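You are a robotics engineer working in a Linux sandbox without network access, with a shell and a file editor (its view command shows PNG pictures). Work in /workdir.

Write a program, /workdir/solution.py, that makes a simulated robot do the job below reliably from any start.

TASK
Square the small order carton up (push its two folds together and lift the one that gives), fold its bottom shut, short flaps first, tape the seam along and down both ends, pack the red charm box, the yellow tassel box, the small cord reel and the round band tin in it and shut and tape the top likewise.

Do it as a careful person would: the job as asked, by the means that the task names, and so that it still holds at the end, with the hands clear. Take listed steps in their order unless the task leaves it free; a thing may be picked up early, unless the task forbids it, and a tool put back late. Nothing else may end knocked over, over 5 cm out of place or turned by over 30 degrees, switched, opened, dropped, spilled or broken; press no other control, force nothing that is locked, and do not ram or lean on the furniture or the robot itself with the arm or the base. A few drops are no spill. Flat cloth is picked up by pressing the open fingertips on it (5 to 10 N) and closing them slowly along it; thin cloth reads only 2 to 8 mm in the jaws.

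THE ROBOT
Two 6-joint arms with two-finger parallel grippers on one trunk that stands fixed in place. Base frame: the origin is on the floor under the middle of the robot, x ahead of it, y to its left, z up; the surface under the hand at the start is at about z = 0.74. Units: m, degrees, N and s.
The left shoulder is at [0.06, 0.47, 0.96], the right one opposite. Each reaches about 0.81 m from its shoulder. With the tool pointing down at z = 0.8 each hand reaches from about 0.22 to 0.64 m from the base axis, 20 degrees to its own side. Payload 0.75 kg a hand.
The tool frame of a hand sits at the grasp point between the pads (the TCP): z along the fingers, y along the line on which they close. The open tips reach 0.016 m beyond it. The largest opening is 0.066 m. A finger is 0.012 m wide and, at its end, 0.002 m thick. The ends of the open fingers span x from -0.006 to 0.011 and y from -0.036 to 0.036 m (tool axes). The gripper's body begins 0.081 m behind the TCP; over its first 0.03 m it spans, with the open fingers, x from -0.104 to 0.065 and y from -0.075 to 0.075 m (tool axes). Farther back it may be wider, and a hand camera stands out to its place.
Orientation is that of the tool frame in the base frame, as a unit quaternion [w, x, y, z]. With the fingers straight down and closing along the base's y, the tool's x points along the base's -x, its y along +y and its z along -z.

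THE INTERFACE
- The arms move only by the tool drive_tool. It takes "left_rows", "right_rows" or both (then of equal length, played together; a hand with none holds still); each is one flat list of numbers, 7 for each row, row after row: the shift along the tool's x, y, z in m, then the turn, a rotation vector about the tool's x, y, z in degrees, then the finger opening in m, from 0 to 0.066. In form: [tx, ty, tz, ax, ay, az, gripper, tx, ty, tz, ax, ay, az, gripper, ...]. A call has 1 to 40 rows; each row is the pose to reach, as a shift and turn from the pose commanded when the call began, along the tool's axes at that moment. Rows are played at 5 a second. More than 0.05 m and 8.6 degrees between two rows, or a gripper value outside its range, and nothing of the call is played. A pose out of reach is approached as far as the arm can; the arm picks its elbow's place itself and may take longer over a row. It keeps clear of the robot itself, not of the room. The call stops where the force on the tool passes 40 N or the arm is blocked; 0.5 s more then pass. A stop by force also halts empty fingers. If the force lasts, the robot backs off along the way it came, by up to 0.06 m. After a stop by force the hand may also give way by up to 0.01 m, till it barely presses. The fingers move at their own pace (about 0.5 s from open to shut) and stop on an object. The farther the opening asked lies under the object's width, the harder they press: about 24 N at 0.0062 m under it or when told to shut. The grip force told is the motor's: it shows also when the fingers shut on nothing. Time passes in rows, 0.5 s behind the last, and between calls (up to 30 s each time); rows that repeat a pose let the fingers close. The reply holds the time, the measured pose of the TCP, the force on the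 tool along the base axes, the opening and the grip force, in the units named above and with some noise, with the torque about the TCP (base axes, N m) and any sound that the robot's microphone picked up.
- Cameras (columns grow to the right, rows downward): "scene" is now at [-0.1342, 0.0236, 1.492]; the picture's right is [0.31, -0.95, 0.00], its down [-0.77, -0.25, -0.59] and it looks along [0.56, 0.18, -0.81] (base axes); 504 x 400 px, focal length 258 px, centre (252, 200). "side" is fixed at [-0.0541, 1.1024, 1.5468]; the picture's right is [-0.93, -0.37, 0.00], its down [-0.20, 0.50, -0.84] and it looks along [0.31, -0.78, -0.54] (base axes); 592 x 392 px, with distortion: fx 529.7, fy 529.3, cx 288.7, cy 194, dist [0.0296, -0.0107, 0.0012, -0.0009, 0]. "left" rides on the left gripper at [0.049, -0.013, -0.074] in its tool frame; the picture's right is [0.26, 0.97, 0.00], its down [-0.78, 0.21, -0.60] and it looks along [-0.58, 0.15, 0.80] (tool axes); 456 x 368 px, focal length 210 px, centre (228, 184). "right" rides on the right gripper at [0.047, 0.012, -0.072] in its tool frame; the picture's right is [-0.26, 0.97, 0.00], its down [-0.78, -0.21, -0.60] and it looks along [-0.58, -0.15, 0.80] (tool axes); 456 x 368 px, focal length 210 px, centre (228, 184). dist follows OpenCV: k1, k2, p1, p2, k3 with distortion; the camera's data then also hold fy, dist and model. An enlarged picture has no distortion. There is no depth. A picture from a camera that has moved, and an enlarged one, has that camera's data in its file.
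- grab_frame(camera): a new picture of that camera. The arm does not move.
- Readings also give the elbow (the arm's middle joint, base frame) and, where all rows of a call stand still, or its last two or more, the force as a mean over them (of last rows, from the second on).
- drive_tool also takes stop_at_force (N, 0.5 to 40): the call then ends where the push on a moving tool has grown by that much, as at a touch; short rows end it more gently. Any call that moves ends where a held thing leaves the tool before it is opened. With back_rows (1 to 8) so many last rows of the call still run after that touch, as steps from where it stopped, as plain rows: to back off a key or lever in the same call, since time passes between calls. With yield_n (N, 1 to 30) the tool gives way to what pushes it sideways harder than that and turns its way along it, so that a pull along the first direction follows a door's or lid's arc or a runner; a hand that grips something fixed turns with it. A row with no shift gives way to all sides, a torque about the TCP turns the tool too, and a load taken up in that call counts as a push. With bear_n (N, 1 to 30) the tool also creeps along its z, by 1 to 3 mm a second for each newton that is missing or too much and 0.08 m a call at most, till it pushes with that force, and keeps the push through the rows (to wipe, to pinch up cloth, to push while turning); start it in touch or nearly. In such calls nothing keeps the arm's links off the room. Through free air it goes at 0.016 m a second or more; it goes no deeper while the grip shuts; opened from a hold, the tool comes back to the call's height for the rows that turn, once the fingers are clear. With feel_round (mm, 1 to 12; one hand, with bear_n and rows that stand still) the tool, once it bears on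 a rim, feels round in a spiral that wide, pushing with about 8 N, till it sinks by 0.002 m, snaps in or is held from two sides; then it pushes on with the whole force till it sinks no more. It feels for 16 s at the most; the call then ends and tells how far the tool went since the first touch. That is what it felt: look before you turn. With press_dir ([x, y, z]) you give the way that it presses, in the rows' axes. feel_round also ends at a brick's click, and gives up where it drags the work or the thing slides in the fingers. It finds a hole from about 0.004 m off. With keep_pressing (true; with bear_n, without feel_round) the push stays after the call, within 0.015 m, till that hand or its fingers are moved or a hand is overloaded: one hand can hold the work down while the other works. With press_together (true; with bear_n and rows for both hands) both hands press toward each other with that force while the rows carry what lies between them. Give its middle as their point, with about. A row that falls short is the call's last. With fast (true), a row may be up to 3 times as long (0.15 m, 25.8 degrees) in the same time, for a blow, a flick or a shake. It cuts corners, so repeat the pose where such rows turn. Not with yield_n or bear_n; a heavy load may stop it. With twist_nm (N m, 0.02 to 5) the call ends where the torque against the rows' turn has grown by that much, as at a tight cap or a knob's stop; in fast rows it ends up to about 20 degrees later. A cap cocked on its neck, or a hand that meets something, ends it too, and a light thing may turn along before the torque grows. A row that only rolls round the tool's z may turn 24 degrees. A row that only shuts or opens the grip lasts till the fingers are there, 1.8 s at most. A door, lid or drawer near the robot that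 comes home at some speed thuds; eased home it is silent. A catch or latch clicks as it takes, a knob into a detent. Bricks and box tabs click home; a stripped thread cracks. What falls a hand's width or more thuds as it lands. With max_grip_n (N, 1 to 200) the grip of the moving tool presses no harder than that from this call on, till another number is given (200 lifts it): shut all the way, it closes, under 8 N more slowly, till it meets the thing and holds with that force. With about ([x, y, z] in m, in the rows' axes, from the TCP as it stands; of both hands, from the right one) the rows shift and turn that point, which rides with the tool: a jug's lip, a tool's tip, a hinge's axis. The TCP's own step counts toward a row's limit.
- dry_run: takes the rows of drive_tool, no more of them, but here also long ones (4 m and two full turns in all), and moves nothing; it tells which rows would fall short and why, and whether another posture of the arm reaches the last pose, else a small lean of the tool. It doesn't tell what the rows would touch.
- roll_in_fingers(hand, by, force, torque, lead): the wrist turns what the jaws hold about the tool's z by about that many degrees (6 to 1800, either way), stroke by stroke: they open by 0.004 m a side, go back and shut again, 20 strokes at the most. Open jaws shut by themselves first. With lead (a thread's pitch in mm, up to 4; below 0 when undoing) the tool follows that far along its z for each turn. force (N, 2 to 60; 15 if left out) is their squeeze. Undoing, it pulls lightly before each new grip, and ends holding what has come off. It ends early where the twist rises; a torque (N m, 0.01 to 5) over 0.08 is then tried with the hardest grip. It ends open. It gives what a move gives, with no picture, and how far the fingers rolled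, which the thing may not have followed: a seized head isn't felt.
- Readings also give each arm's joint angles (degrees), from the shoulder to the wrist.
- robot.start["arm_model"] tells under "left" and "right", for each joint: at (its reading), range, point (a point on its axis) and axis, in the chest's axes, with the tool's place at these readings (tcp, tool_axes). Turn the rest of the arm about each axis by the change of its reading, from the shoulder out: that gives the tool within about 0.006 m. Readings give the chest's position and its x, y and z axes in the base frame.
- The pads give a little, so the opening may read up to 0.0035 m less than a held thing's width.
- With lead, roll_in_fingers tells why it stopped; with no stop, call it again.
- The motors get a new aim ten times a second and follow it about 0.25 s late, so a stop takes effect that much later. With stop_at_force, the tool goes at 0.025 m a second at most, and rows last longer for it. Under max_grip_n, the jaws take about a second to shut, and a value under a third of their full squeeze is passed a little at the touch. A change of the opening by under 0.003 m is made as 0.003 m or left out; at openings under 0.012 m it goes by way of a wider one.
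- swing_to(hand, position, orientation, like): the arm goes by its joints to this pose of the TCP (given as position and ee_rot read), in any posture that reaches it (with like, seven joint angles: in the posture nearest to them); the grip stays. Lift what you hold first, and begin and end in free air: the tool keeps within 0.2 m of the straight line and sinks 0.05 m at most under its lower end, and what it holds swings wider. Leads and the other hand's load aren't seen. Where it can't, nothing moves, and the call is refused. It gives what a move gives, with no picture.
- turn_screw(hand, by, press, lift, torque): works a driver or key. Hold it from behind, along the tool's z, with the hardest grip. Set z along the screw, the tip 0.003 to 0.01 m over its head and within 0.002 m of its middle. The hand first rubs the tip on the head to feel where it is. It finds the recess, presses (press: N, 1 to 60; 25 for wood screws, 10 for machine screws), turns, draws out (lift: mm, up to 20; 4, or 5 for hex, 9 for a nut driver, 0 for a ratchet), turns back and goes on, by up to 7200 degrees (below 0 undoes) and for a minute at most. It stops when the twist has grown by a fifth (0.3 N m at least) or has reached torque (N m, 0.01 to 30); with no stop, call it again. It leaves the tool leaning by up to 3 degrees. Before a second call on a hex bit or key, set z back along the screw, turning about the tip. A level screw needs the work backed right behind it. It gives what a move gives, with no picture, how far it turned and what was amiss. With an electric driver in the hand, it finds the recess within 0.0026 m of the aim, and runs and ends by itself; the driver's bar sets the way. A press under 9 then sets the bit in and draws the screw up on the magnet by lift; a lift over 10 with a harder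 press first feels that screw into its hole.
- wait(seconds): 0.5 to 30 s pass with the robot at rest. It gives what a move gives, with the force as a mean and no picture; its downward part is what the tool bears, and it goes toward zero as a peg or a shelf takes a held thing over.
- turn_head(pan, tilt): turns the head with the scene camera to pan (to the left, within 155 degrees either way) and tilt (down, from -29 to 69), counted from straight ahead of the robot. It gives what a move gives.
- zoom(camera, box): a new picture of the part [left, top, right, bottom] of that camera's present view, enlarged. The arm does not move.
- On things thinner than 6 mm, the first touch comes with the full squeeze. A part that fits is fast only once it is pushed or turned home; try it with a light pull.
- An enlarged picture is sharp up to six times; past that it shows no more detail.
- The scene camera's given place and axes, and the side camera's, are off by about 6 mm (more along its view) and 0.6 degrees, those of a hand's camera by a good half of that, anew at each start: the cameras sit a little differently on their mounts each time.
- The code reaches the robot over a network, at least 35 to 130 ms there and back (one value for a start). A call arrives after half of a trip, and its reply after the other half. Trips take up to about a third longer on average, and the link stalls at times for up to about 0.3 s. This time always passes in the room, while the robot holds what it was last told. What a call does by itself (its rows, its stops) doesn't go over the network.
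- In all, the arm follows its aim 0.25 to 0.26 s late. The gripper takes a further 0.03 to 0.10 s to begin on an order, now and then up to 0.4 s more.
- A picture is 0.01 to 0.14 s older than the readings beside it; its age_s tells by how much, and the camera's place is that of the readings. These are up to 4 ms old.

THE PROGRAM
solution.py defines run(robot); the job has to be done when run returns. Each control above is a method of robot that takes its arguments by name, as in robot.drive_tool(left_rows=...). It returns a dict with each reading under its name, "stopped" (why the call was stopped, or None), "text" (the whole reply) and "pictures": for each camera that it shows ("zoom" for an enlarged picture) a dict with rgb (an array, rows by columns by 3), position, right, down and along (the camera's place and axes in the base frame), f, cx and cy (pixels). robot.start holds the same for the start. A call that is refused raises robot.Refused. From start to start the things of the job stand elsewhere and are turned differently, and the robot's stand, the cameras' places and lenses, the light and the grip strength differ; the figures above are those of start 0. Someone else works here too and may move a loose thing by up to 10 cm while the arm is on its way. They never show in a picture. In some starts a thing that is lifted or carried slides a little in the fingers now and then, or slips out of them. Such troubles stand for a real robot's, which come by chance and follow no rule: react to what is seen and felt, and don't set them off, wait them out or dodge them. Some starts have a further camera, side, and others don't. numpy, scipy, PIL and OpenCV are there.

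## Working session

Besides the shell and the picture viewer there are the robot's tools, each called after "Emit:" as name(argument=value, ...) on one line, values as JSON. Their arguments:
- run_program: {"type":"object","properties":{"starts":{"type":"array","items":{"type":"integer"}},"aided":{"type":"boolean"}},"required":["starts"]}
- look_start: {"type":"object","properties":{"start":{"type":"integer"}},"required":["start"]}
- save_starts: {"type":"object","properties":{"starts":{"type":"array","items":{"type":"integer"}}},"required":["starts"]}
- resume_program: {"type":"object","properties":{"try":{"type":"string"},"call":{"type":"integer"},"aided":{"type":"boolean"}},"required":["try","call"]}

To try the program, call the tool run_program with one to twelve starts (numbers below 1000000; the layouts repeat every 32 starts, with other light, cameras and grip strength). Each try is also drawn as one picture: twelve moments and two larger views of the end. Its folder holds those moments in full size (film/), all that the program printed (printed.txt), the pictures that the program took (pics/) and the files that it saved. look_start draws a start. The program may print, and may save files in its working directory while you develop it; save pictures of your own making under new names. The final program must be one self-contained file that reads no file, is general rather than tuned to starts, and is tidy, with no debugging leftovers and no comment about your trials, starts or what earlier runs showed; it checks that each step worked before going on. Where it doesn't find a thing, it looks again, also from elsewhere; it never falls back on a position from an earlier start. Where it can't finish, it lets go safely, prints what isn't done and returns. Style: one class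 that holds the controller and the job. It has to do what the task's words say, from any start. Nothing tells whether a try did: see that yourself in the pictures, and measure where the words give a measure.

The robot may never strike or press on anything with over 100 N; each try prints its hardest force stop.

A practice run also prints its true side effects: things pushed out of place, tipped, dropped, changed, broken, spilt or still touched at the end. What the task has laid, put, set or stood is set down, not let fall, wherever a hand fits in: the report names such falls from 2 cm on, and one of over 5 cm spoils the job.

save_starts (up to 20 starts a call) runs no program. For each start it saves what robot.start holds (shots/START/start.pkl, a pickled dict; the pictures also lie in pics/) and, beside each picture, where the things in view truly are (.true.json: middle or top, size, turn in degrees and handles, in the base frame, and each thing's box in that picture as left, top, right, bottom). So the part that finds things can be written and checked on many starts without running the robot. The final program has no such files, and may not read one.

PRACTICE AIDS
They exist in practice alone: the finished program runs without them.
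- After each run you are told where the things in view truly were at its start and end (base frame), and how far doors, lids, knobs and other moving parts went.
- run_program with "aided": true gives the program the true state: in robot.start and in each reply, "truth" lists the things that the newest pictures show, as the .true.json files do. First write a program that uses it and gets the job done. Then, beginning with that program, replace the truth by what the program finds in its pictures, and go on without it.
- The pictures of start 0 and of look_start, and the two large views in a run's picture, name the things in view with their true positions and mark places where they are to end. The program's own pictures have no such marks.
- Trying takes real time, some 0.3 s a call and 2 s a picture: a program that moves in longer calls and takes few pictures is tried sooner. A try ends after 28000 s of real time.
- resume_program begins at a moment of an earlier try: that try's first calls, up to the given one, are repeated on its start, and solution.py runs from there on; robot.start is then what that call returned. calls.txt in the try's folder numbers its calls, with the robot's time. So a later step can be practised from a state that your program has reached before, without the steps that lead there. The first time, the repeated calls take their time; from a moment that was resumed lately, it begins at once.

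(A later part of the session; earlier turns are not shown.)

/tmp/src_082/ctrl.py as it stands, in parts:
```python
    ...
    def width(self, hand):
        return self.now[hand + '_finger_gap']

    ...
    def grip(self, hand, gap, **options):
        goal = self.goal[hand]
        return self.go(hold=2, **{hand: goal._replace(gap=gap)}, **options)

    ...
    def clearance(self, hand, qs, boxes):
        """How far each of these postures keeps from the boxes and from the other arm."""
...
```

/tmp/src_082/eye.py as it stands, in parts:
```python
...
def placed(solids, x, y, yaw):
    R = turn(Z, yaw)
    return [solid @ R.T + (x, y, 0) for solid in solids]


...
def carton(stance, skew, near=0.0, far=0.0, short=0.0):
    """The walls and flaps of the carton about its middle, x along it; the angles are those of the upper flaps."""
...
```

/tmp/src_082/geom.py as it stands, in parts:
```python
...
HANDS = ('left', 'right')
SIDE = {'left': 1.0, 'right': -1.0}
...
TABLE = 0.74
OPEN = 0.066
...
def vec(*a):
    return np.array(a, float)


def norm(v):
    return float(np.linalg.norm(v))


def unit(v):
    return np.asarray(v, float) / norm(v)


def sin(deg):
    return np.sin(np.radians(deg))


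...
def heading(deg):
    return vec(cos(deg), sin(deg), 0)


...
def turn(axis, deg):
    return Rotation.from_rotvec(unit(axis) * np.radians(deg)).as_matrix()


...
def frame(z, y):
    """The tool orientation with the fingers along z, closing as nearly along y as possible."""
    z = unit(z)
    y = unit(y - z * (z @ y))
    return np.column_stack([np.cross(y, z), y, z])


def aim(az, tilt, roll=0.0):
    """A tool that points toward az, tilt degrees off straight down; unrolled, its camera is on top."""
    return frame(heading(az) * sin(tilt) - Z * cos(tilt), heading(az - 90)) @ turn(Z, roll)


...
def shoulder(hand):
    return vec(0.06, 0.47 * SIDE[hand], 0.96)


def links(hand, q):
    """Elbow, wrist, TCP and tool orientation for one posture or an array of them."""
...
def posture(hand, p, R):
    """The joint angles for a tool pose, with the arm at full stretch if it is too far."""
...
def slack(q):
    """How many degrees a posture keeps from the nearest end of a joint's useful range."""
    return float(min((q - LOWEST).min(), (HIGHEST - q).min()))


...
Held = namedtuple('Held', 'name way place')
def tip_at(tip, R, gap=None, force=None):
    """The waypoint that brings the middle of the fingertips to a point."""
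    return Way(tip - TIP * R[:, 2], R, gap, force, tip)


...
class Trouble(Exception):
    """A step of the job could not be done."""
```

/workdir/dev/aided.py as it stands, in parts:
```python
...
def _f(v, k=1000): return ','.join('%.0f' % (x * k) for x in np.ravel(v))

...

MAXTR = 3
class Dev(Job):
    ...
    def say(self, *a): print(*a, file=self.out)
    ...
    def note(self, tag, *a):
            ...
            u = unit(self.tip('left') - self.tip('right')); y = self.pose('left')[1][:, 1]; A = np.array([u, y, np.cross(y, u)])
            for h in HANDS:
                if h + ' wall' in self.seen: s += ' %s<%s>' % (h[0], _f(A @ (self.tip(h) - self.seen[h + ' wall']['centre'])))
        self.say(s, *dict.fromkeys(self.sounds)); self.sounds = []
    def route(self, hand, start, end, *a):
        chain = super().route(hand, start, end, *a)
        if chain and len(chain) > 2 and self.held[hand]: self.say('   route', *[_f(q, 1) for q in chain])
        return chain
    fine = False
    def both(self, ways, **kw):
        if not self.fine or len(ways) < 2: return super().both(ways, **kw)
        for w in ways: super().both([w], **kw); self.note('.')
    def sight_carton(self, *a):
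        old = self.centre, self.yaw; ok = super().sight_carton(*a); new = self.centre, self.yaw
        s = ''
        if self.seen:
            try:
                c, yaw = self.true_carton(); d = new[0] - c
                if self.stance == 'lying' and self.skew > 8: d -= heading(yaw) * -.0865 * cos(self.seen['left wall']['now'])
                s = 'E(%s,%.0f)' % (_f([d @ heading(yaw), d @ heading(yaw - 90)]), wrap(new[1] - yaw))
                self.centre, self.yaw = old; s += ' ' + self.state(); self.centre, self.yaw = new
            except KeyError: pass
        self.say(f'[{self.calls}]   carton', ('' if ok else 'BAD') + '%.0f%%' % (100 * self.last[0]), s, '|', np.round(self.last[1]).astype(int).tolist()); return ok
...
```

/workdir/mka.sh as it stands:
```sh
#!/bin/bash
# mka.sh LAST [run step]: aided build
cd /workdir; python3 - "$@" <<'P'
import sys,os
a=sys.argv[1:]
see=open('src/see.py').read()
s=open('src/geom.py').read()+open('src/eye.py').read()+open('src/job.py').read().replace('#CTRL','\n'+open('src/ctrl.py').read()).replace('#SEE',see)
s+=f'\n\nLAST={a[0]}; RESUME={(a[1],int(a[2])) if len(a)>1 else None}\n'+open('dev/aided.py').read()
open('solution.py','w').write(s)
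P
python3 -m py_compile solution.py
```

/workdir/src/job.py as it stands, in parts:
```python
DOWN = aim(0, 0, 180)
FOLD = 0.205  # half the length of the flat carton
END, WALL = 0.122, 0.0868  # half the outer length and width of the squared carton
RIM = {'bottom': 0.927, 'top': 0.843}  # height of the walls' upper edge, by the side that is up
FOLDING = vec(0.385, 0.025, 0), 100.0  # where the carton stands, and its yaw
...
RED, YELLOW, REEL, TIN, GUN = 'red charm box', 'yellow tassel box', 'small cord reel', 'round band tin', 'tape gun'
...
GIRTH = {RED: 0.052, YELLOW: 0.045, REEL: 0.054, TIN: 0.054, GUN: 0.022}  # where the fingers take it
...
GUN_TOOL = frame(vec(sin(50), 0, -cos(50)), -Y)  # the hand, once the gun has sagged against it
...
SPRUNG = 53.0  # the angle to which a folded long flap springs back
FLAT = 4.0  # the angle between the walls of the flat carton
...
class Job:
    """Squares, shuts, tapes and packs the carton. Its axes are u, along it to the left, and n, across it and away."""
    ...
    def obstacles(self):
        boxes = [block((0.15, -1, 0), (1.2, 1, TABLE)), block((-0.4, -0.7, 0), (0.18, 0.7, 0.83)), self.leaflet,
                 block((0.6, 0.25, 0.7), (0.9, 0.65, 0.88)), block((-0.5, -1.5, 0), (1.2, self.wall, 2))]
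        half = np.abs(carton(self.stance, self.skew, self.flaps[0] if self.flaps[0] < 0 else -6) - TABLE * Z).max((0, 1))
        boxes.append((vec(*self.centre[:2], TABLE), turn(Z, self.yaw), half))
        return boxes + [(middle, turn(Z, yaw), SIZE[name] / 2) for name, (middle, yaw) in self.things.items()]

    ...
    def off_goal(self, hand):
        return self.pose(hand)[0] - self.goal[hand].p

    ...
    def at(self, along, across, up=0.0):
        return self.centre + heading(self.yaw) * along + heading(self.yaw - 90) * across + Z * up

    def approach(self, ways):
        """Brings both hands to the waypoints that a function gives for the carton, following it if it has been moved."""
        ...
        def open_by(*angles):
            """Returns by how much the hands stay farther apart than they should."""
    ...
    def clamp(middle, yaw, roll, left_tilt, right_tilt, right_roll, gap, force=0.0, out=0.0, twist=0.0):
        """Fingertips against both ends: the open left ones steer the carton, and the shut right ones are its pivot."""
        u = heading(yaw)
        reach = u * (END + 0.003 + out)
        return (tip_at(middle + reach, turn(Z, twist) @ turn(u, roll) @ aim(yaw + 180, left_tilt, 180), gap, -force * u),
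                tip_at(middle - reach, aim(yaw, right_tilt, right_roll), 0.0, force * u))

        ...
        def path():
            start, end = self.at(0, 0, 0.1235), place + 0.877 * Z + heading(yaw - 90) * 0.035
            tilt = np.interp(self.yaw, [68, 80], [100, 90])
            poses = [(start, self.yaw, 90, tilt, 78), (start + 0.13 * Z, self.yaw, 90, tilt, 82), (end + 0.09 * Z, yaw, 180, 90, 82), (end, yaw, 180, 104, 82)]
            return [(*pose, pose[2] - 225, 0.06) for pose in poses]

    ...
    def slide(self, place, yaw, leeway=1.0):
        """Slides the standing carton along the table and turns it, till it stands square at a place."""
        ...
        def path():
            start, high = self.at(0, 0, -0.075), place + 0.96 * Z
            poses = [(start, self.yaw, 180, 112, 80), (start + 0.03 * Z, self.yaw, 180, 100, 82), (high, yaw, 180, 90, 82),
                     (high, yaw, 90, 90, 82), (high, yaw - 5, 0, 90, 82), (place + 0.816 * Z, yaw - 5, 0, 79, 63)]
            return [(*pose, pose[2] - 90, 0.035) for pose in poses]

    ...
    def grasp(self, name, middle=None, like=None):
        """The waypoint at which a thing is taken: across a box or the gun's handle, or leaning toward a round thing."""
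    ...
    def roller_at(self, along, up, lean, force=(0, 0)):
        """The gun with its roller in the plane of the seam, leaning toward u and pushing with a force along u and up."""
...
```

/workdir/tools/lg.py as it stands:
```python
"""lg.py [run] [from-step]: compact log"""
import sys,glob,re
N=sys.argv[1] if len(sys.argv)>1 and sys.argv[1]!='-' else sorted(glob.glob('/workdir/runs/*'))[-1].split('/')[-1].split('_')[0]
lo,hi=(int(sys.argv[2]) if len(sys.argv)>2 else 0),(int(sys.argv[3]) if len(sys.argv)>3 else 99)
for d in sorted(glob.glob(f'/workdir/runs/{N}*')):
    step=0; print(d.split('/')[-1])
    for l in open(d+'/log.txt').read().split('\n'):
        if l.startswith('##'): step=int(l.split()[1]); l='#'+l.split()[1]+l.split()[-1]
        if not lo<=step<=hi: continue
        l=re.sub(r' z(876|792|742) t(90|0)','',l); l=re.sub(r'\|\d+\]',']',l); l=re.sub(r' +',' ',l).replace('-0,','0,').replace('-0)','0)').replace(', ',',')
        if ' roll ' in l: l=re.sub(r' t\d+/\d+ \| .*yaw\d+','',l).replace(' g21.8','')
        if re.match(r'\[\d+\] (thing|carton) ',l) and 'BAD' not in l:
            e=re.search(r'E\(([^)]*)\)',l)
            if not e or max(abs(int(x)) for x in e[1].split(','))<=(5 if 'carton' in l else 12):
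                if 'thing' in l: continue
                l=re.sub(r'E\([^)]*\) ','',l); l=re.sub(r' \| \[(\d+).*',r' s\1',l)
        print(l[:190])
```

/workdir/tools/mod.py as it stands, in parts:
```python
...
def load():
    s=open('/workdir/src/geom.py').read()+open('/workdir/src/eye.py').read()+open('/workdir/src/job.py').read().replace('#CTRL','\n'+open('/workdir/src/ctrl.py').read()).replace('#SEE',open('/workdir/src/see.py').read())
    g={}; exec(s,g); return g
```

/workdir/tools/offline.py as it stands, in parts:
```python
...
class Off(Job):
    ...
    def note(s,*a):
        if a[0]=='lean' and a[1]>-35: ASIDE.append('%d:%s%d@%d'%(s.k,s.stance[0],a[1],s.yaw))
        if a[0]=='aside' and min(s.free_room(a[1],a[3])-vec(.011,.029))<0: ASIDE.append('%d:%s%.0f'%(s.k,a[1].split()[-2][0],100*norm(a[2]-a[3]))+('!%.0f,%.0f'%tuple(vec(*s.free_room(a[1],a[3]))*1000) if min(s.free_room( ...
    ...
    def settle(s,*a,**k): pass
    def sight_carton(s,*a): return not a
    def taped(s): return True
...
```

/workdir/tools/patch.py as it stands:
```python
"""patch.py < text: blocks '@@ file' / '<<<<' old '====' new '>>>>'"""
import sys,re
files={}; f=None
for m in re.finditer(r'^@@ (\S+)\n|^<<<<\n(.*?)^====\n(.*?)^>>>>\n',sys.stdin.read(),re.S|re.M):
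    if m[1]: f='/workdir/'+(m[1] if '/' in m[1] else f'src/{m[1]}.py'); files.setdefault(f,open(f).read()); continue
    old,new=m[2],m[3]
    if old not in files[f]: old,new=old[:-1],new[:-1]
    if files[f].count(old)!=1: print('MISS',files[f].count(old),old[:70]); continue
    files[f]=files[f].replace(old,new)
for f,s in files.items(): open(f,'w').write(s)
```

```bash
cd /workdir && python3 tools/patch.py <<'P'
@@ job
<<<<
        def astride(hand, tilt, gap, out, up):
            R = aim(self.yaw + 90 + 90 * SIDE[hand], tilt, 90 * SIDE[hand])
            return tip_at(self.at(SIDE[hand] * (END + out), 0, up) + R[:, 1] * np.sign(R[2, 1]) * gap / 2, R, gap)

        def pair(*pose):
            return [astride(hand, *pose) for hand in HANDS]

        self.slide(*FOLDING, 2.3)
        self.approach(partial(pair, 50, OPEN, 0.06, 0))
        bent = pair(35, OPEN, 0.004, -0.04)
        self.both([pair(50, OPEN, 0.04, -0.005), pair(50, OPEN, 0.004, -0.015), bent], step=0.012, hold=1)
        self.note('shorts in')
        jammed = max(self.off_goal(hand)[2] for hand in HANDS) > 0.014
        if not jammed:
====
        def astride(hand, tilt, gap, out, up, sway=0.0):
            R = aim(self.yaw + 90 + 90 * SIDE[hand], tilt, 90 * SIDE[hand])
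            return tip_at(self.at(SIDE[hand] * (END + out), SIDE[hand] * sway, up) + R[:, 1] * np.sign(R[2, 1]) * gap / 2, R, gap)

        def pair(*pose):
            return [astride(hand, *pose) for hand in HANDS]

        self.slide(*FOLDING, 2.3)
        self.approach(partial(pair, 62, OPEN, 0.055, 0.005))
        bent = pair(35, OPEN, 0.004, -0.04)
        ways = [pair(62, OPEN, 0.033, 0.005), pair(60, OPEN, 0.012, 0), pair(50, OPEN, 0.004, -0.015)]
        for sway in (0.012, 0.018, 0.024, 0):
            self.both(ways + [bent], step=0.012, hold=1)
            self.note('shorts in')
            jammed = max(self.off_goal(hand)[2] for hand in HANDS) > 0.011
            if not jammed:
                break
            ways = [pair(42, OPEN, 0.006, -0.027, side * sway) for side in (0, 1, -1, 0)]  # lets the flaps true the corners
        if not jammed:
>>>>
<<<<
            tilt, nearer = (14, 0.01) if self.flaps[2] else (62, 0.02)
====
            if self.stance == 'bottom' and not self.flaps[2]:  # it shears easily, so the fingers must be square to its ends
                return vec(*centre[:2], 0.877), yaw, 180, 104, 82, -45, 0.06
            tilt, nearer = (14, 0.01) if self.flaps[2] else (62, 0.02)
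>>>>
<<<<
        for _ in range(4):
            self.both([self.clamp(*down, force=6, twist=twist)], step=0.005, hold=2)
            if stance == 'top' or flaps[2] or not self.sight_carton() or abs(self.skew - 90) < 1.5 or abs(self.yaw - last[1]) > 12:
                break
            twist = np.clip(twist + self.skew - 90, -18, 18)
====
        for _ in range(5):
            self.both([self.clamp(*down, force=6, twist=twist)], step=0.005, hold=2)
            if stance == 'top' or flaps[2] or not self.sight_carton() or abs(self.skew - 88) < 2 or abs(self.yaw - last[1]) > 12:
                break
            twist = np.clip(twist + self.skew - 88, -24, 24)
>>>>
<<<<
        self.grip(hand, 0.0, max_grip_n=200 if name == GUN else 12)
====
        self.grip(hand, 0.0, max_grip_n=14 if name == GUN else 12)
>>>>
<<<<
        if self.width(hand) > GIRTH[name] + 0.006:
====
        if name == GUN:  # held lightly till now, it has sagged against the hand
            self.grip(hand, 0.0, max_grip_n=200)
        if self.width(hand) > GIRTH[name] + 0.006:
>>>>
@@ dev/aided.py
<<<<
            if 'limit' in str(r['stopped']):
====
            for h in HANDS:
                if h in str(r['stopped'])[:40] and 'blocked' in str(r['stopped']): self.say('     q', _f(r[h + '_joint angles'], 1), 'goal', _f(posture(h, *self.goal[h][:2]), 1), 'grip', r[h + '_gripper_force'])
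            if 'limit' in str(r['stopped']):
>>>>
P
cat > /tmp/a.py <<'P'
import sys; sys.path.insert(0,'/workdir/tools'); import mod; globals().update(mod.load())
import pickle
class R: start=pickle.load(open('/workdir/shots/0/start.pkl','rb'))
J=Job(R)
def tq(w):
    q=posture('right',w.p,w.R); e,wr,p,R=links('right',q); S=shoulder('right'); d=unit((wr-S)*(1,1,0)); G=R@GUN_TOOL.T
    pts=[(.79,S+.7*(e-S)),(.73,e+.62*(wr-e)),(.9,wr+.4*(p-wr)),(.4,p+G@(.085,.02,0))]
    return 9.81*sum(m*(x-S)@d for m,x in pts),slack(q),wr,q
for x,y,yaw in [(.375,-.1,139),(.38,-.095,144),(.385,-.085,148),(.375,-.11,146),(.37,-.115,150),(.365,-.115,154),(.37,-.14,146)]:
    o=f'{x} {y} {yaw}:'
    for st in RIM:
        J.centre,J.yaw,J.stance=vec(x,y,RIM[st]),yaw,st
        for lean in (56,63):
            t,s,wr,q=tq(J.roller_at(.15,-.03,lean)); o+=' N%d %.1f'%(lean,t)
        o+=' s%.0f w(%.2f,%.2f)'%(s,*wr[:2])
        for lean in (-35,-30):
            t,s,wr,q=tq(J.roller_at(-.134,-.012,lean)); o+=' F%d %.1f s%.0f'%(lean,t,s)
        o+=' |'
    print(o)
P
python3 /tmp/a.py; sed -i 's/^    fine = False/    fine = True/' dev/aided.py; ./mka.sh 5 082_start12 4; sed -i 's/^    fine = True/    fine = False/' dev/aided.py
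```

```text
0.375 -0.1 139: N56 11.5 N63 11.9 s5 w(-0.03,0.10) F-35 10.6 s31 F-30 10.3 s34 | N56 11.6 N63 11.9 s9 w(-0.03,0.10) F-35 10.7 s33 F-30 10.4 s37 |
0.38 -0.095 144: N56 10.9 N63 11.3 s23 w(-0.04,0.07) F-35 11.5 s13 F-30 11.1 s18 | N56 11.0 N63 11.4 s17 w(-0.04,0.07) F-35 11.5 s25 F-30 11.2 s30 |
0.385 -0.085 148: N56 10.6 N63 10.9 s27 w(-0.05,0.05) F-35 12.1 s-16 F-30 12.0 s-8 | N56 10.7 N63 11.1 s21 w(-0.05,0.05) F-35 12.2 s10 F-30 11.8 s19 |
0.375 -0.11 146: N56 10.3 N63 10.6 s29 w(-0.05,0.04) F-35 11.5 s9 F-30 11.2 s16 | N56 10.4 N63 10.8 s23 w(-0.05,0.04) F-35 11.5 s24 F-30 11.2 s29 |
0.37 -0.115 150: N56 9.6 N63 10.0 s35 w(-0.07,0.01) F-35 12.0 s-16 F-30 11.6 s4 | N56 9.8 N63 10.2 s29 w(-0.07,0.01) F-35 11.9 s16 F-30 11.5 s24 |
0.365 -0.115 154: N56 9.0 N63 9.4 s38 w(-0.08,-0.02) F-35 12.0 s-16 F-30 11.9 s-16 | N56 9.3 N63 9.6 s33 w(-0.08,-0.02) F-35 12.2 s2 F-30 11.9 s15 |
0.37 -0.14 146: N56 9.6 N63 9.9 s32 w(-0.06,0.01) F-35 11.3 s14 F-30 10.9 s21 | N56 9.8 N63 10.1 s28 w(-0.06,0.01) F-35 11.3 s26 F-30 10.9 s31 |
```

Emit:
resume_program(try="082_start12", call=201, aided=true)

```text
start 12: the program ran to its end; ended at 277 s after 37 calls; force stops 0; side effects: none; picture: runs/083_start12/film.png
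truly, at the start (base frame, m): small order carton middle [0.361, 0.128, 0.742], turned -91.0 degrees; red charm box middle [0.498, 0.334, 0.758], turned 43.0 degrees; small order carton inside top [0.317, 0.128, 0.828], turned -91.0 degrees; yellow tassel box middle [0.292, 0.39, 0.756], turned 104.0 degrees; small cord reel middle [0.383, -0.193, 0.759], turned 51.0 degrees; round band tin middle [0.562, -0.161, 0.755], turned -62.0 degrees; small order carton back wall middle [0.36, -0.042, 0.752], turned to 178.0 degrees (shut 90.0, open 0.0); small order carton back bottom flap middle [0.266, -0.041, 0.752], turned to 0.0 degrees (shut 90.0, open 0.0); small order carton back top flap middle [0.453, -0.043, 0.752], turned to 0.0 degrees (shut 90.0, open 0.0); small order carton front bottom flap middle [0.268, 0.129, 0.742], turned to 0.0 degrees (shut 90.0, open 0.0); small order carton left wall middle [0.362, 0.163, 0.749], turned to 2.0 degrees (shut 90.0, open 0.0); small order carton front top flap middle [0.455, 0.127, 0.742], turned to 0.0 degrees (shut 90.0, open 0.0); small order carton left bottom flap middle [0.272, 0.164, 0.749], turned to 0.0 degrees (shut 90.0, open 0.0); small order carton left top flap middle [0.452, 0.162, 0.749], turned to 0.0 degrees (shut 90.0, open 0.0); red tape gun middle [0.472, -0.382, 0.769], turned -8.0 degrees
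truly, at the end (base frame, m): small order carton middle [0.309, 0.033, 0.876], turned -84.0 degrees; red charm box middle [0.498, 0.334, 0.758], turned 43.0 degrees; small order carton inside top [0.395, 0.043, 0.921], turned -84.0 degrees; yellow tassel box middle [0.292, 0.39, 0.756], turned 104.0 degrees; small cord reel middle [0.33, -0.507, 0.759], turned -11.0 degrees; round band tin middle [0.555, -0.201, 0.755], turned -65.0 degrees; small order carton right bottom flap middle [0.405, -0.038, 0.92], turned to 94.7 degrees (shut 90.0, open 0.0); small order carton left bottom flap middle [0.385, 0.118, 0.924], turned to 89.5 degrees (shut 90.0, open 0.0); small order carton right wall middle [0.409, -0.081, 0.876], turned to 88.3 degrees (shut 90.0, open 0.0); small order carton left wall middle [0.382, 0.161, 0.876], turned to 88.3 degrees (shut 90.0, open 0.0); small order carton front bottom flap middle [0.308, 0.033, 0.97], turned to -1.4 degrees (shut 90.0, open 0.0); small order carton back bottom flap middle [0.483, 0.048, 0.97], turned to -1.4 degrees (shut 90.0, open 0.0); small order carton right top flap middle [0.409, -0.081, 0.787], turned to -0.0 degrees (shut 90.0, open 0.0); small order carton back wall middle [0.482, 0.047, 0.876], turned to 91.7 degrees (shut 90.0, open 0.0); small order carton left top flap middle [0.382, 0.161, 0.787], turned to 0.0 degrees (shut 90.0, open 0.0); small order carton front top flap middle [0.309, 0.033, 0.783], turned to 1.1 degrees (shut 90.0, open 0.0)
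truly, parts that move: small order carton back wall turns from 90 (shut) to 0 (open) degrees: 178 at the start, 45 to 178 on the way, 91.7 at the end; small order carton back bottom flap turns from 90 (shut) to 0 (open) degrees: 0 at the start, -8 to 0 on the way, -1.4 at the end; small order carton back top flap turns from 90 (shut) to 0 (open) degrees: 0 at the start, 0 to 2.6 on the way, 0 at the end; small order carton front bottom flap turns from 90 (shut) to 0 (open) degrees: 0 at the start, -7.1 to 0 on the way, -1.4 at the end; small order carton left wall turns from 90 (shut) to 0 (open) degrees: 2 at the start, 2 to 135 on the way, 88.3 at the end; small order carton front top flap turns from 90 (shut) to 0 (open) degrees: 0 at the start, -1.1 to 5.3 on the way, 1.1 at the end; small order carton left bottom flap turns from 90 (shut) to 0 (open) degrees: 0 at the start, 0 to 151.7 on the way, 89.5 at the end; small order carton left top flap turns from 90 (shut) to 0 (open) degrees: 0 at the start, 0 to 0 on the way, 0 at the end
```

```bash
cd /workdir && python3 tools/lg.py 083 4 4 | sed 's/ g[0-9]*//g; s/ z8[0-9]* t[0-9]*//; s/ pitch-\?[0-9]*//; s/E([^)]*) //; s/carton [0-9]*% //; s/ | \[\([0-9]*\).*/ s\1/' | cut -c1-125 | head -30
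```

```text
083_start12
#4@201
[204] wall89 R-0 L0 N0 F0 d(2,1) yaw96 s91
[206] . : L e(-1,0,0) F(-1,1,0) R e(1,0,0) F(-2,-3,1) | wall89 L0 R1 N0 F0 d(4,0) yaw96
[208] . : L e(5,7,-1) F(-2,5,2) R e(10,-9,0) F(-2,-7,2) | wall85 L14 R14 F0 N0 d(12,4) yaw98
[210] . : L e(7,7,4) F(-1,4,4) R e(12,-9,4) F(-2,-7,6) | wall85 L34 R38 F-1 N-1 d(12,3) yaw98
[212] . : L e(11,4,14) F(-1,5,14) R e(13,-5,19) F(-2,-6,16) | wall85 L67 R68 F-8 N-7 d(13,6) yaw98
[213] shorts in : L e(11,4,14) F(-1,5,14) R e(13,-5,19) F(-2,-6,16) | wall85 L67 R68 F-8 N-7 d(13,6) yaw98
[215] . : L e(3,2,2) F(2,0,1) R e(1,0,3) F(2,1,2) | wall87 L58 R65 F-2 N-2 d(10,-3) yaw97
[217] . : L e(-1,1,0) F(-4,4,2) R e(8,-3,4) F(5,1,3) | wall88 L61 R62 F-2 N-2 d(9,1) yaw96
[219] . : L e(9,8,3) F(3,1,3) R e(-1,-1,3) F(-5,-5,6) | wall86 L56 R65 N-2 F-4 d(14,8) yaw99
[221] . : L e(1,4,-1) F(-3,4,3) R e(7,-2,4) F(5,2,4) | wall87 L61 R63 N-2 F-1 d(12,9) yaw98
[223] . : L e(5,6,2) F(-4,5,5) R e(9,-5,8) F(-2,-6,10) | wall88 L81 R82 N-2 F-1 d(11,12) yaw97
[224] shorts in : L e(5,6,2) F(-4,5,5) R e(9,-5,8) F(-2,-6,10) | wall88 L82 R82 N-2 F-1 d(11,12) yaw97
 STOP 225 in row 5 (left hand): the held thing left the tool l5,2,4 F-2,1,2
 STOP 227 in row 5 (left hand): the held thing left the tool l3,2,6 F-1,2,2
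[230] shorts bent : L e(3,1,6) F(-1,1,2) R e(2,1,5) F(0,-2,2) | wall91 R156 L152 N-1 F-1 d(2,9) yaw97
[233] . : L e(4,3,4) F(2,0,-1) R e(1,4,1) F(1,1,-1) | wall89 L90 R95 N-1 F-1 d(7,12) yaw97
[235] . : L e(4,0,7) F(2,-2,0) R e(-2,4,1) F(3,1,-1) | wall88 R95 L90 N-1 F-1 d(7,8) yaw96
[237] . : L e(3,0,6) F(3,-2,0) R e(-2,4,0) F(1,2,0) | wall88 R95 L90 N-1 F-1 d(7,8) yaw96
[238] wall88 R95 L90 N-1 F-1 d(7,8) yaw96 s91
```

```bash
cd /workdir && python3 tools/patch.py <<'P'
@@ job
<<<<
TAPING = (vec(0.375, -0.1, 0), 139.0), (vec(0.38, -0.095, 0), 144.0), (vec(0.385, -0.085, 0), 148.0)
====
TAPING = (vec(0.372, -0.122, 0), 142.5), (vec(0.374, -0.11, 0), 143.5), (vec(0.376, -0.098, 0), 145.0), (vec(0.38, -0.085, 0), 148.0)
>>>>
<<<<
        def feasible(lean):
            q = posture('right', *self.roller_at(-END - 0.012, -0.02, lean)[:2])
            return slack(q) >= 0 and self.clearance('right', q, [self.leaflet])[0] > -0.015
====
        def feasible(side, lean):
            """Whether the arm gets there, and is not too stretched to bear the gun."""
            q = posture('right', *self.roller_at(side * (END + 0.02), -0.02, lean)[:2])
            reach = norm((links('right', q)[1] - shoulder('right'))[:2])
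            return slack(q) >= 4 and reach < 0.545 and self.clearance('right', q, [self.leaflet])[0] > -0.015
>>>>
<<<<
        lean = next(filter(feasible, range(-35, -10, 5)), -10)
====
        lean = next(filter(partial(feasible, -1), range(-35, -12, 3)), -12)
>>>>
<<<<
        lean = 68 if self.stance == 'bottom' else 62  # as far as the robot's body allows, which keeps the blade off the wall
====
        lean = next(filter(partial(feasible, 1), range(66 if self.stance == 'bottom' else 62, 54, -2)), 54)  # it also keeps the blade off the wall
        self.note('lean', lean)
>>>>
<<<<
abs(self.yaw - yaw) / 4.5)
====
abs(self.yaw - yaw) / 3.5)
>>>>
@@ ctrl
<<<<
        chain = self.route(hand, posture(hand, *self.goal[hand][:2]), end)
====
        start = posture(hand, *self.goal[hand][:2])
        chain = self.route(hand, start, end, 0.035) or self.route(hand, start, end, 0.012)
>>>>
<<<<
    def route(self, hand, start, end, margin=0.035):
====
    def route(self, hand, start, end, margin):
>>>>
P
sed -i 's/self.slide(\*FOLDING, 2.3)/self.slide(*FOLDING, 2.6)/' src/job.py
cat > /tmp/c.py <<'P'
import sys; sys.path.insert(0,'/workdir/tools'); import mod; globals().update(mod.load())
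import pickle
class R: start=pickle.load(open('/workdir/shots/0/start.pkl','rb'))
J=Job(R)
for place,yaw in TAPING:
    J.centre,J.yaw,J.stance=place+RIM['bottom']*Z,yaw,'bottom'; print(yaw,[(l,round(norm((links('right',posture('right',*J.roller_at(np.sign(l)*.142,-.02,l)[:2]))[1]-shoulder('right'))[:2]),3)) for l in (-35,-29,60,66)])
d=pickle.load(open('/workdir/runs/082_start1/st7.pkl','rb')); J.__dict__.update({k:v for k,v in d.items() if k in('things','centre','yaw','stance','flaps','leaflet','wall','skew')})
w=J.grasp(GUN); J.held['right']=Held(GUN,w,J.things.pop(GUN)); J.flaps=90,90,92; J.gap['right']=0
x,y,z,ww=Rotation.from_matrix(DOWN).as_quat(); J.now=dict(J.now,left_position=[.33,.4,1.12],left_ee_rot=[ww,x,y,z])
a=posture('right',*J.roller_at(.13,.1,24)[:2]); b=posture('right',w.p+.17*Z,w.R); print(a.round(),b.round(),J.wall,[J.clearance('right',q,[bx])[0].round(3) for q in (a,b) for bx in J.obstacles()[:6]])
for m in (.035,.012): c=J.route('right',a,b,m); print(c and np.round(c).tolist())
P
python3 /tmp/c.py; sed -i "s/if a\[0\]=='lean' and a\[1\]>-35/if a[0]=='lean' and -32<a[1]<60/" tools/offline.py; (OMP_NUM_THREADS=1 python3 tools/offline.py 0 1 2 4 > /tmp/o1 2>&1 & OMP_NUM_THREADS=1 python3 tools/offline.py 6 11 24 30 > /tmp/o2 2>&1; wait); cut -c1-170 /tmp/o1 /tmp/o2 | head -40
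```

```text
142.5 [(-35, 0.532), (-29, 0.511), (60, 0.524), (66, 0.539)]
143.5 [(-35, 0.54), (-29, 0.519), (60, 0.529), (66, 0.543)]
145.0 [(-35, 0.552), (-29, 0.531), (60, 0.531), (66, 0.545)]
148.0 [(-35, 0.57), (-29, 0.554), (60, 0.523), (66, 0.536)]
[ 81.  26.  33. -37.  92.  12.] [  31.  -10.  130.  -25.   46. -131.] -0.5757799465712272 [np.float64(0.252), np.float64(0.189), np.float64(0.275), np.float64(0.275), np.float64(0.205), np.float64(-0.019), np.float64(0.089), np.float64(0.155), np.float64(0.232), np.float64(0.546), np.float64(0.034), np.float64(0.032)]
[[81.0, 26.0, 33.0, -37.0, 92.0, 12.0], [40.0, 2.0, 37.0, -12.0, 111.0, -51.0], [31.0, -10.0, 130.0, -25.0, 46.0, -131.0]]
[[81.0, 26.0, 33.0, -37.0, 92.0, 12.0], [59.0, -12.0, 60.0, -41.0, 74.0, -68.0], [31.0, -10.0, 130.0, -25.0, 46.0, -131.0]]
4 TROUBLE the carton lay too far under the robot's platform to open ['square'] lying

l:pick r tape=11(2)
l:put_down r q5=-0(0)[-7,12,148,55,12,-91]
b:lay_tape r arms=-7(0)
b:lay_tape l q3=-1(0)[-56,54,27,-18,72,33]
b:turn_over r tape=-1(0)
t:turn_over r tape=8(0)
t:lay_tape r arms=-7(0) plat=6(1)

l:square l tass=4(11) char=10(6)
b:lay_tape r arms=-7(6)
b:lay_tape l q3=-1(6)[-56,54,27,-18,72,33]
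b:turn_over l char=-5(6)
b:turn_over r tape=-1(30)
t:turn_over l char=-9(6)
t:lay_tape r arms=-7(6) plat=6(6)
l:pick r tape=-27(30)
l:make_room/t r tape=9(30)
l:put_down r q5=-0(30)[-9,12,148,55,12,-91]
```

```bash
cd /workdir && python3 tools/patch.py <<'P'
@@ job
<<<<
        half = np.abs(carton(self.stance, self.skew, self.flaps[0] if self.flaps[0] < 0 else -6) - TABLE * Z).max((0, 1))
====
        near, far, short = self.flaps
        half = np.abs(carton(self.stance, self.skew, min(near, SPRUNG) or -6, min(far, SPRUNG), short) - TABLE * Z).max((0, 1))
>>>>
<<<<
aim(-88, 33, 180), 0.0, -18 * Z)
====
aim(-88, 38, 180), 0.0, -18 * Z)
>>>>
<<<<
            self.slide(self.taping[0], yaw)
====
            self.slide(*TURNING)
>>>>
<<<<
(FOLDING, self.taping, (self.taping[0], 100), (self.taping[0], 125))]
====
(FOLDING, TURNING, self.taping, (self.taping[0], 100), (self.taping[0], 125))]
>>>>
<<<<
TAPING = (
====
TURNING = vec(0.376, -0.095, 0), 100.0
TAPING = (
>>>>
P
g(){ python3 tools/lg.py $1 2 2 | grep -v "thing\|aside\|at [a-z]*:\|gripped\|route" | sed 's/ g[0-9]*//g; s/ z7[0-9]* t[0-9]*//; s/ | \[\([0-9]*\).*/ s\1/; s/^\[[0-9]*\] //; s/TROUBLE//' | cut -c1-125; }; g 082_start17 | sed -n '4,9p;14,17p;22,40p' | head -24; g 082_start30 | sed -n '4,14p'; g 082_start4 | sed -n '6,8p'
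```

```text
touch 0.742: L e(0,0,0) F(-4,3,7) R e(-1,1,-1) F(-1,0,0) | wall2
touch 0.741: L e(0,0,0) F(-2,2,3) R e(0,0,0) F(4,0,4) | wall2
folds 0.232 -0.191 [0.742,0.741]: L e(5,5,0) F(5,14,1) R e(2,-7,-3) F(-7,-16,3) | wall2
opened 22 0.0: L e(3,3,0) F(6,15,4) R e(-1,-6,-5) F(-6,-15,-1) | wall2
opened 56 0.0: L e(2,6,-5) F(6,5,-5) R e(8,-11,-2) F(-5,-8,3) | wall2
carton 6% E(17,62,18) wall2 s4
touch 0.74: L e(0,0,0) F(-1,0,4) R e(0,0,0) F(-7,-4,15) | wall2
folds 0.239 -0.189 [0.742,0.74]: L e(10,13,1) F(4,17,2) R e(9,-5,-3) F(-5,-20,4) | wall2
opened 22 0.0: L e(8,10,0) F(0,17,3) R e(7,4,-4) F(-3,-13,0) | wall2
opened 56 0.0: L e(6,11,-6) F(4,6,-6) R e(12,1,0) F(-4,-10,3) | wall2
touch 0.742: L e(0,0,0) F(-1,-1,6) R e(-1,1,-1) F(0,1,1) | wall2
touch 0.746: L e(0,0,0) F(0,1,6) R e(0,0,0) F(2,0,5) | wall2
folds 0.195 -0.157 [0.742,0.746]: L e(-15,-27,1) F(2,1,1) R e(-15,30,8) F(-2,-2,1) | wall2
! the fingertips missed the folds
carton 1% s4
carton 1% wall2 s4
touch 0.742: L e(0,0,0) F(0,0,6) R e(-1,-2,-1) F(0,1,1) | wall2
touch 0.739: L e(0,0,0) F(0,0,7) R e(0,0,0) F(1,1,7) | wall2
folds 0.231 -0.2 [0.742,0.739]: L e(2,5,0) F(4,16,2) R e(4,-14,-3) F(-6,-20,8) | wall2
opened 22 0.0: L e(-2,2,0) F(4,14,2) R e(-4,3,-7) F(-4,-13,0) | wall22
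opened 56 0.0: L e(-7,-5,-4) F(6,4,-3) R e(-1,4,0) F(-4,-6,5) | wall59
carton 3% wall59 pitch6 d(53,4) yaw81 s58
opened 70 -1.5: L e(-3,0,-3) F(-2,4,0) R e(-2,2,-2) F(1,-2,0) | wall65 d(-44,6) yaw82
opened 85 -1.5: L e(-5,-4,-2) F(0,2,0) R e(0,0,-4) F(-2,-3,2) | wall87 pitch13 d(-48,2) yaw80
touch 0.741: L e(0,0,0) F(-1,0,6) R e(0,0,-3) F(-1,-1,0) | wall2
touch 0.741: L e(0,0,0) F(0,0,3) R e(0,0,0) F(-4,-1,4) | wall2
folds 0.228 -0.183 [0.741,0.741]: L e(1,2,0) F(-2,10,5) R e(3,3,3) F(2,-10,3) | wall2
opened 22 0.0: L e(1,-3,1) F(-2,6,-1) R e(9,-9,-3) F(3,-10,0) | wall2
opened 56 0.0: L e(-3,10,-6) F(-2,9,-5) R e(34,-30,4) F(1,-14,4) | wall2
! a fingertip slipped off its fold
carton 6% E(5,-11,-8) wall14 s4
carton 6% E(-9,9,1) wall14 s4
touch 0.741: L e(0,0,0) F(-4,4,18) R e(0,-1,-2) F(0,0,1) | wall14
touch 0.741: L e(0,0,0) F(-5,5,24) R e(0,0,0) F(-2,0,5) | wall14
 STOP 109 in row 17 (left hand): limit at 45 N l0,0,0 F-2,2,8
folds 0.226 -0.191 [0.742,0.741]: L e(1,1,0) F(-2,16,16) R e(7,-6,-1) F(0,-16,4) | wall2
 STOP 93 in row 6 (left hand): limit at 53 N l-36,1,-1 F1,0,1
! stopped in row 6 (left hand): the force on the tool passed its limit at 53 N (the readings
```

```bash
cd /workdir && python3 tools/patch.py <<'P'
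@@ src/eye.py
<<<<
def carton(stance, skew, near=0.0, far=0.0, short=0.0):
====
def carton(stance, skew, near=0.0, far=0.0, short=0.0, slope=0.0):
>>>>
<<<<
    return np.array(faces)[..., [0, 2, 1]] + (TABLE + 0.002 + side[1] / 2) * Z
====
    faces = np.array(faces)[..., [0, 2, 1]] + (TABLE + 0.002 + side[1] / 2) * Z
    return faces + slope * (FOLD - faces[..., :1]) * Z
>>>>
@@ see
<<<<
    def sight_carton(self, guesses=None):
        """Fits the carton to a new picture, from each guess (yaw, skew); returns whether it looks as expected."""
====
    def sight_carton(self, guesses=None, slope=0.0):
        """Fits the carton to a new picture from each guess (yaw, skew), a flat one at a slope; returns whether it looks as expected."""
>>>>
<<<<
placed(carton(self.stance, *angles, short), x, y, yaw),
====
placed(carton(self.stance, *angles, short, slope * (skew < 8)), x, y, yaw),
>>>>
@@ job
<<<<
        return tip_at(tip, turn(Z, self.yaw - 90) @ turn(X, -tilt) @ frame(-Z, X), 0.04, force)
====
        cant = (0, 3, -3, 0, 5)[self.failures]  # both tips have to get down to the lower layer
        return tip_at(tip, turn(Z, self.yaw - 90) @ turn(Y, cant) @ turn(X, -tilt) @ frame(-Z, X), 0.04, force)
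>>>>
<<<<
        R = turn(Z, self.yaw - 90 + swivel) @ turn(X, tilt) @ DOWN
====
        R = turn(heading(self.yaw - 90), 2.5 * sin(swivel) * (self.failures > 0)) @ turn(Z, self.yaw - 90 + swivel) @ turn(X, tilt) @ DOWN
>>>>
<<<<
        if self.skew > 70:
            return
====
        if self.failures and self.skew < 8:
            self.sight_carton([(self.yaw, FLAT), (self.yaw, 18)])
        if self.skew > 70:
            return
>>>>
<<<<
(fence.at + 0.002 * Z, self.goal['right'].at)
            self.both([(tip_at(tips[0] + s, fence.R, None, -12 * u), tip_at(tips[1] + s, ram.R, None, 12 * u))
====
(fence.at + 0.003 * Z, self.goal['right'].at)
            self.both([(tip_at(tips[0] + s, fence.R, None, -9 * u), tip_at(tips[1] + s, ram.R, None, 9 * u))
>>>>
<<<<
        open_by(0.1, 0.2, 0.5, 1, 2, 4, 8, 12, 17, 22)
        lag = open_by(30, 37, 44, 50, 56)
        self.centre = left - 0.185 * u
        if self.sight_carton([(yaw, 56), (yaw, FLAT)]) and self.skew < 35:
            raise Trouble('the fold did not give')
        self.yaw = yaw
====
        open_by(0.1, 0.2, 0.5, 1, 2, 4, 8, 12, 17, 22, 25)
        shut = self.sight_carton([(yaw, 25), (yaw, FLAT)], slope=0.175) and self.skew < 12
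        self.yaw = yaw
        if shut:
            open_by(17, 8, 1)
            raise Trouble('the fold did not give')
        lag = open_by(30, 37, 44, 50, 56)
>>>>
P
python3 - <<'P'
import sys; sys.path.insert(0,'/workdir/tools'); import mod; globals().update(mod.load())
# check sign of overhang: hand body (TCP - z) should move toward the carton (+u = +y)
R0=turn(Z,-85)@turn(X,22)@DOWN; R=turn(heading(0),2.5*sin(-85))@R0; print((-R[:,2]+R0[:,2]).round(3))
P
python3 - <<'P'
s=open('/workdir/dev/aided.py').read()
s=s.replace("def sight_carton(self, *a):\n        old = self.centre, self.yaw; ok = super().sight_carton(*a)","def sight_carton(self, *a, **k):\n        old = self.centre, self.yaw; ok = super().sight_carton(*a, **k)").replace('MAXTR = 3','MAXTR = 4')
open('/workdir/dev/aided.py','w').write(s)
P
sed -i 's/def sight_carton(s,\*a)/def sight_carton(s,*a,**k)/' tools/offline.py; ./mka.sh 99; python3 tools/pics.py 082_start12 0.6 2 24 27
```

```text
[0.    0.04  0.001]
ok
```

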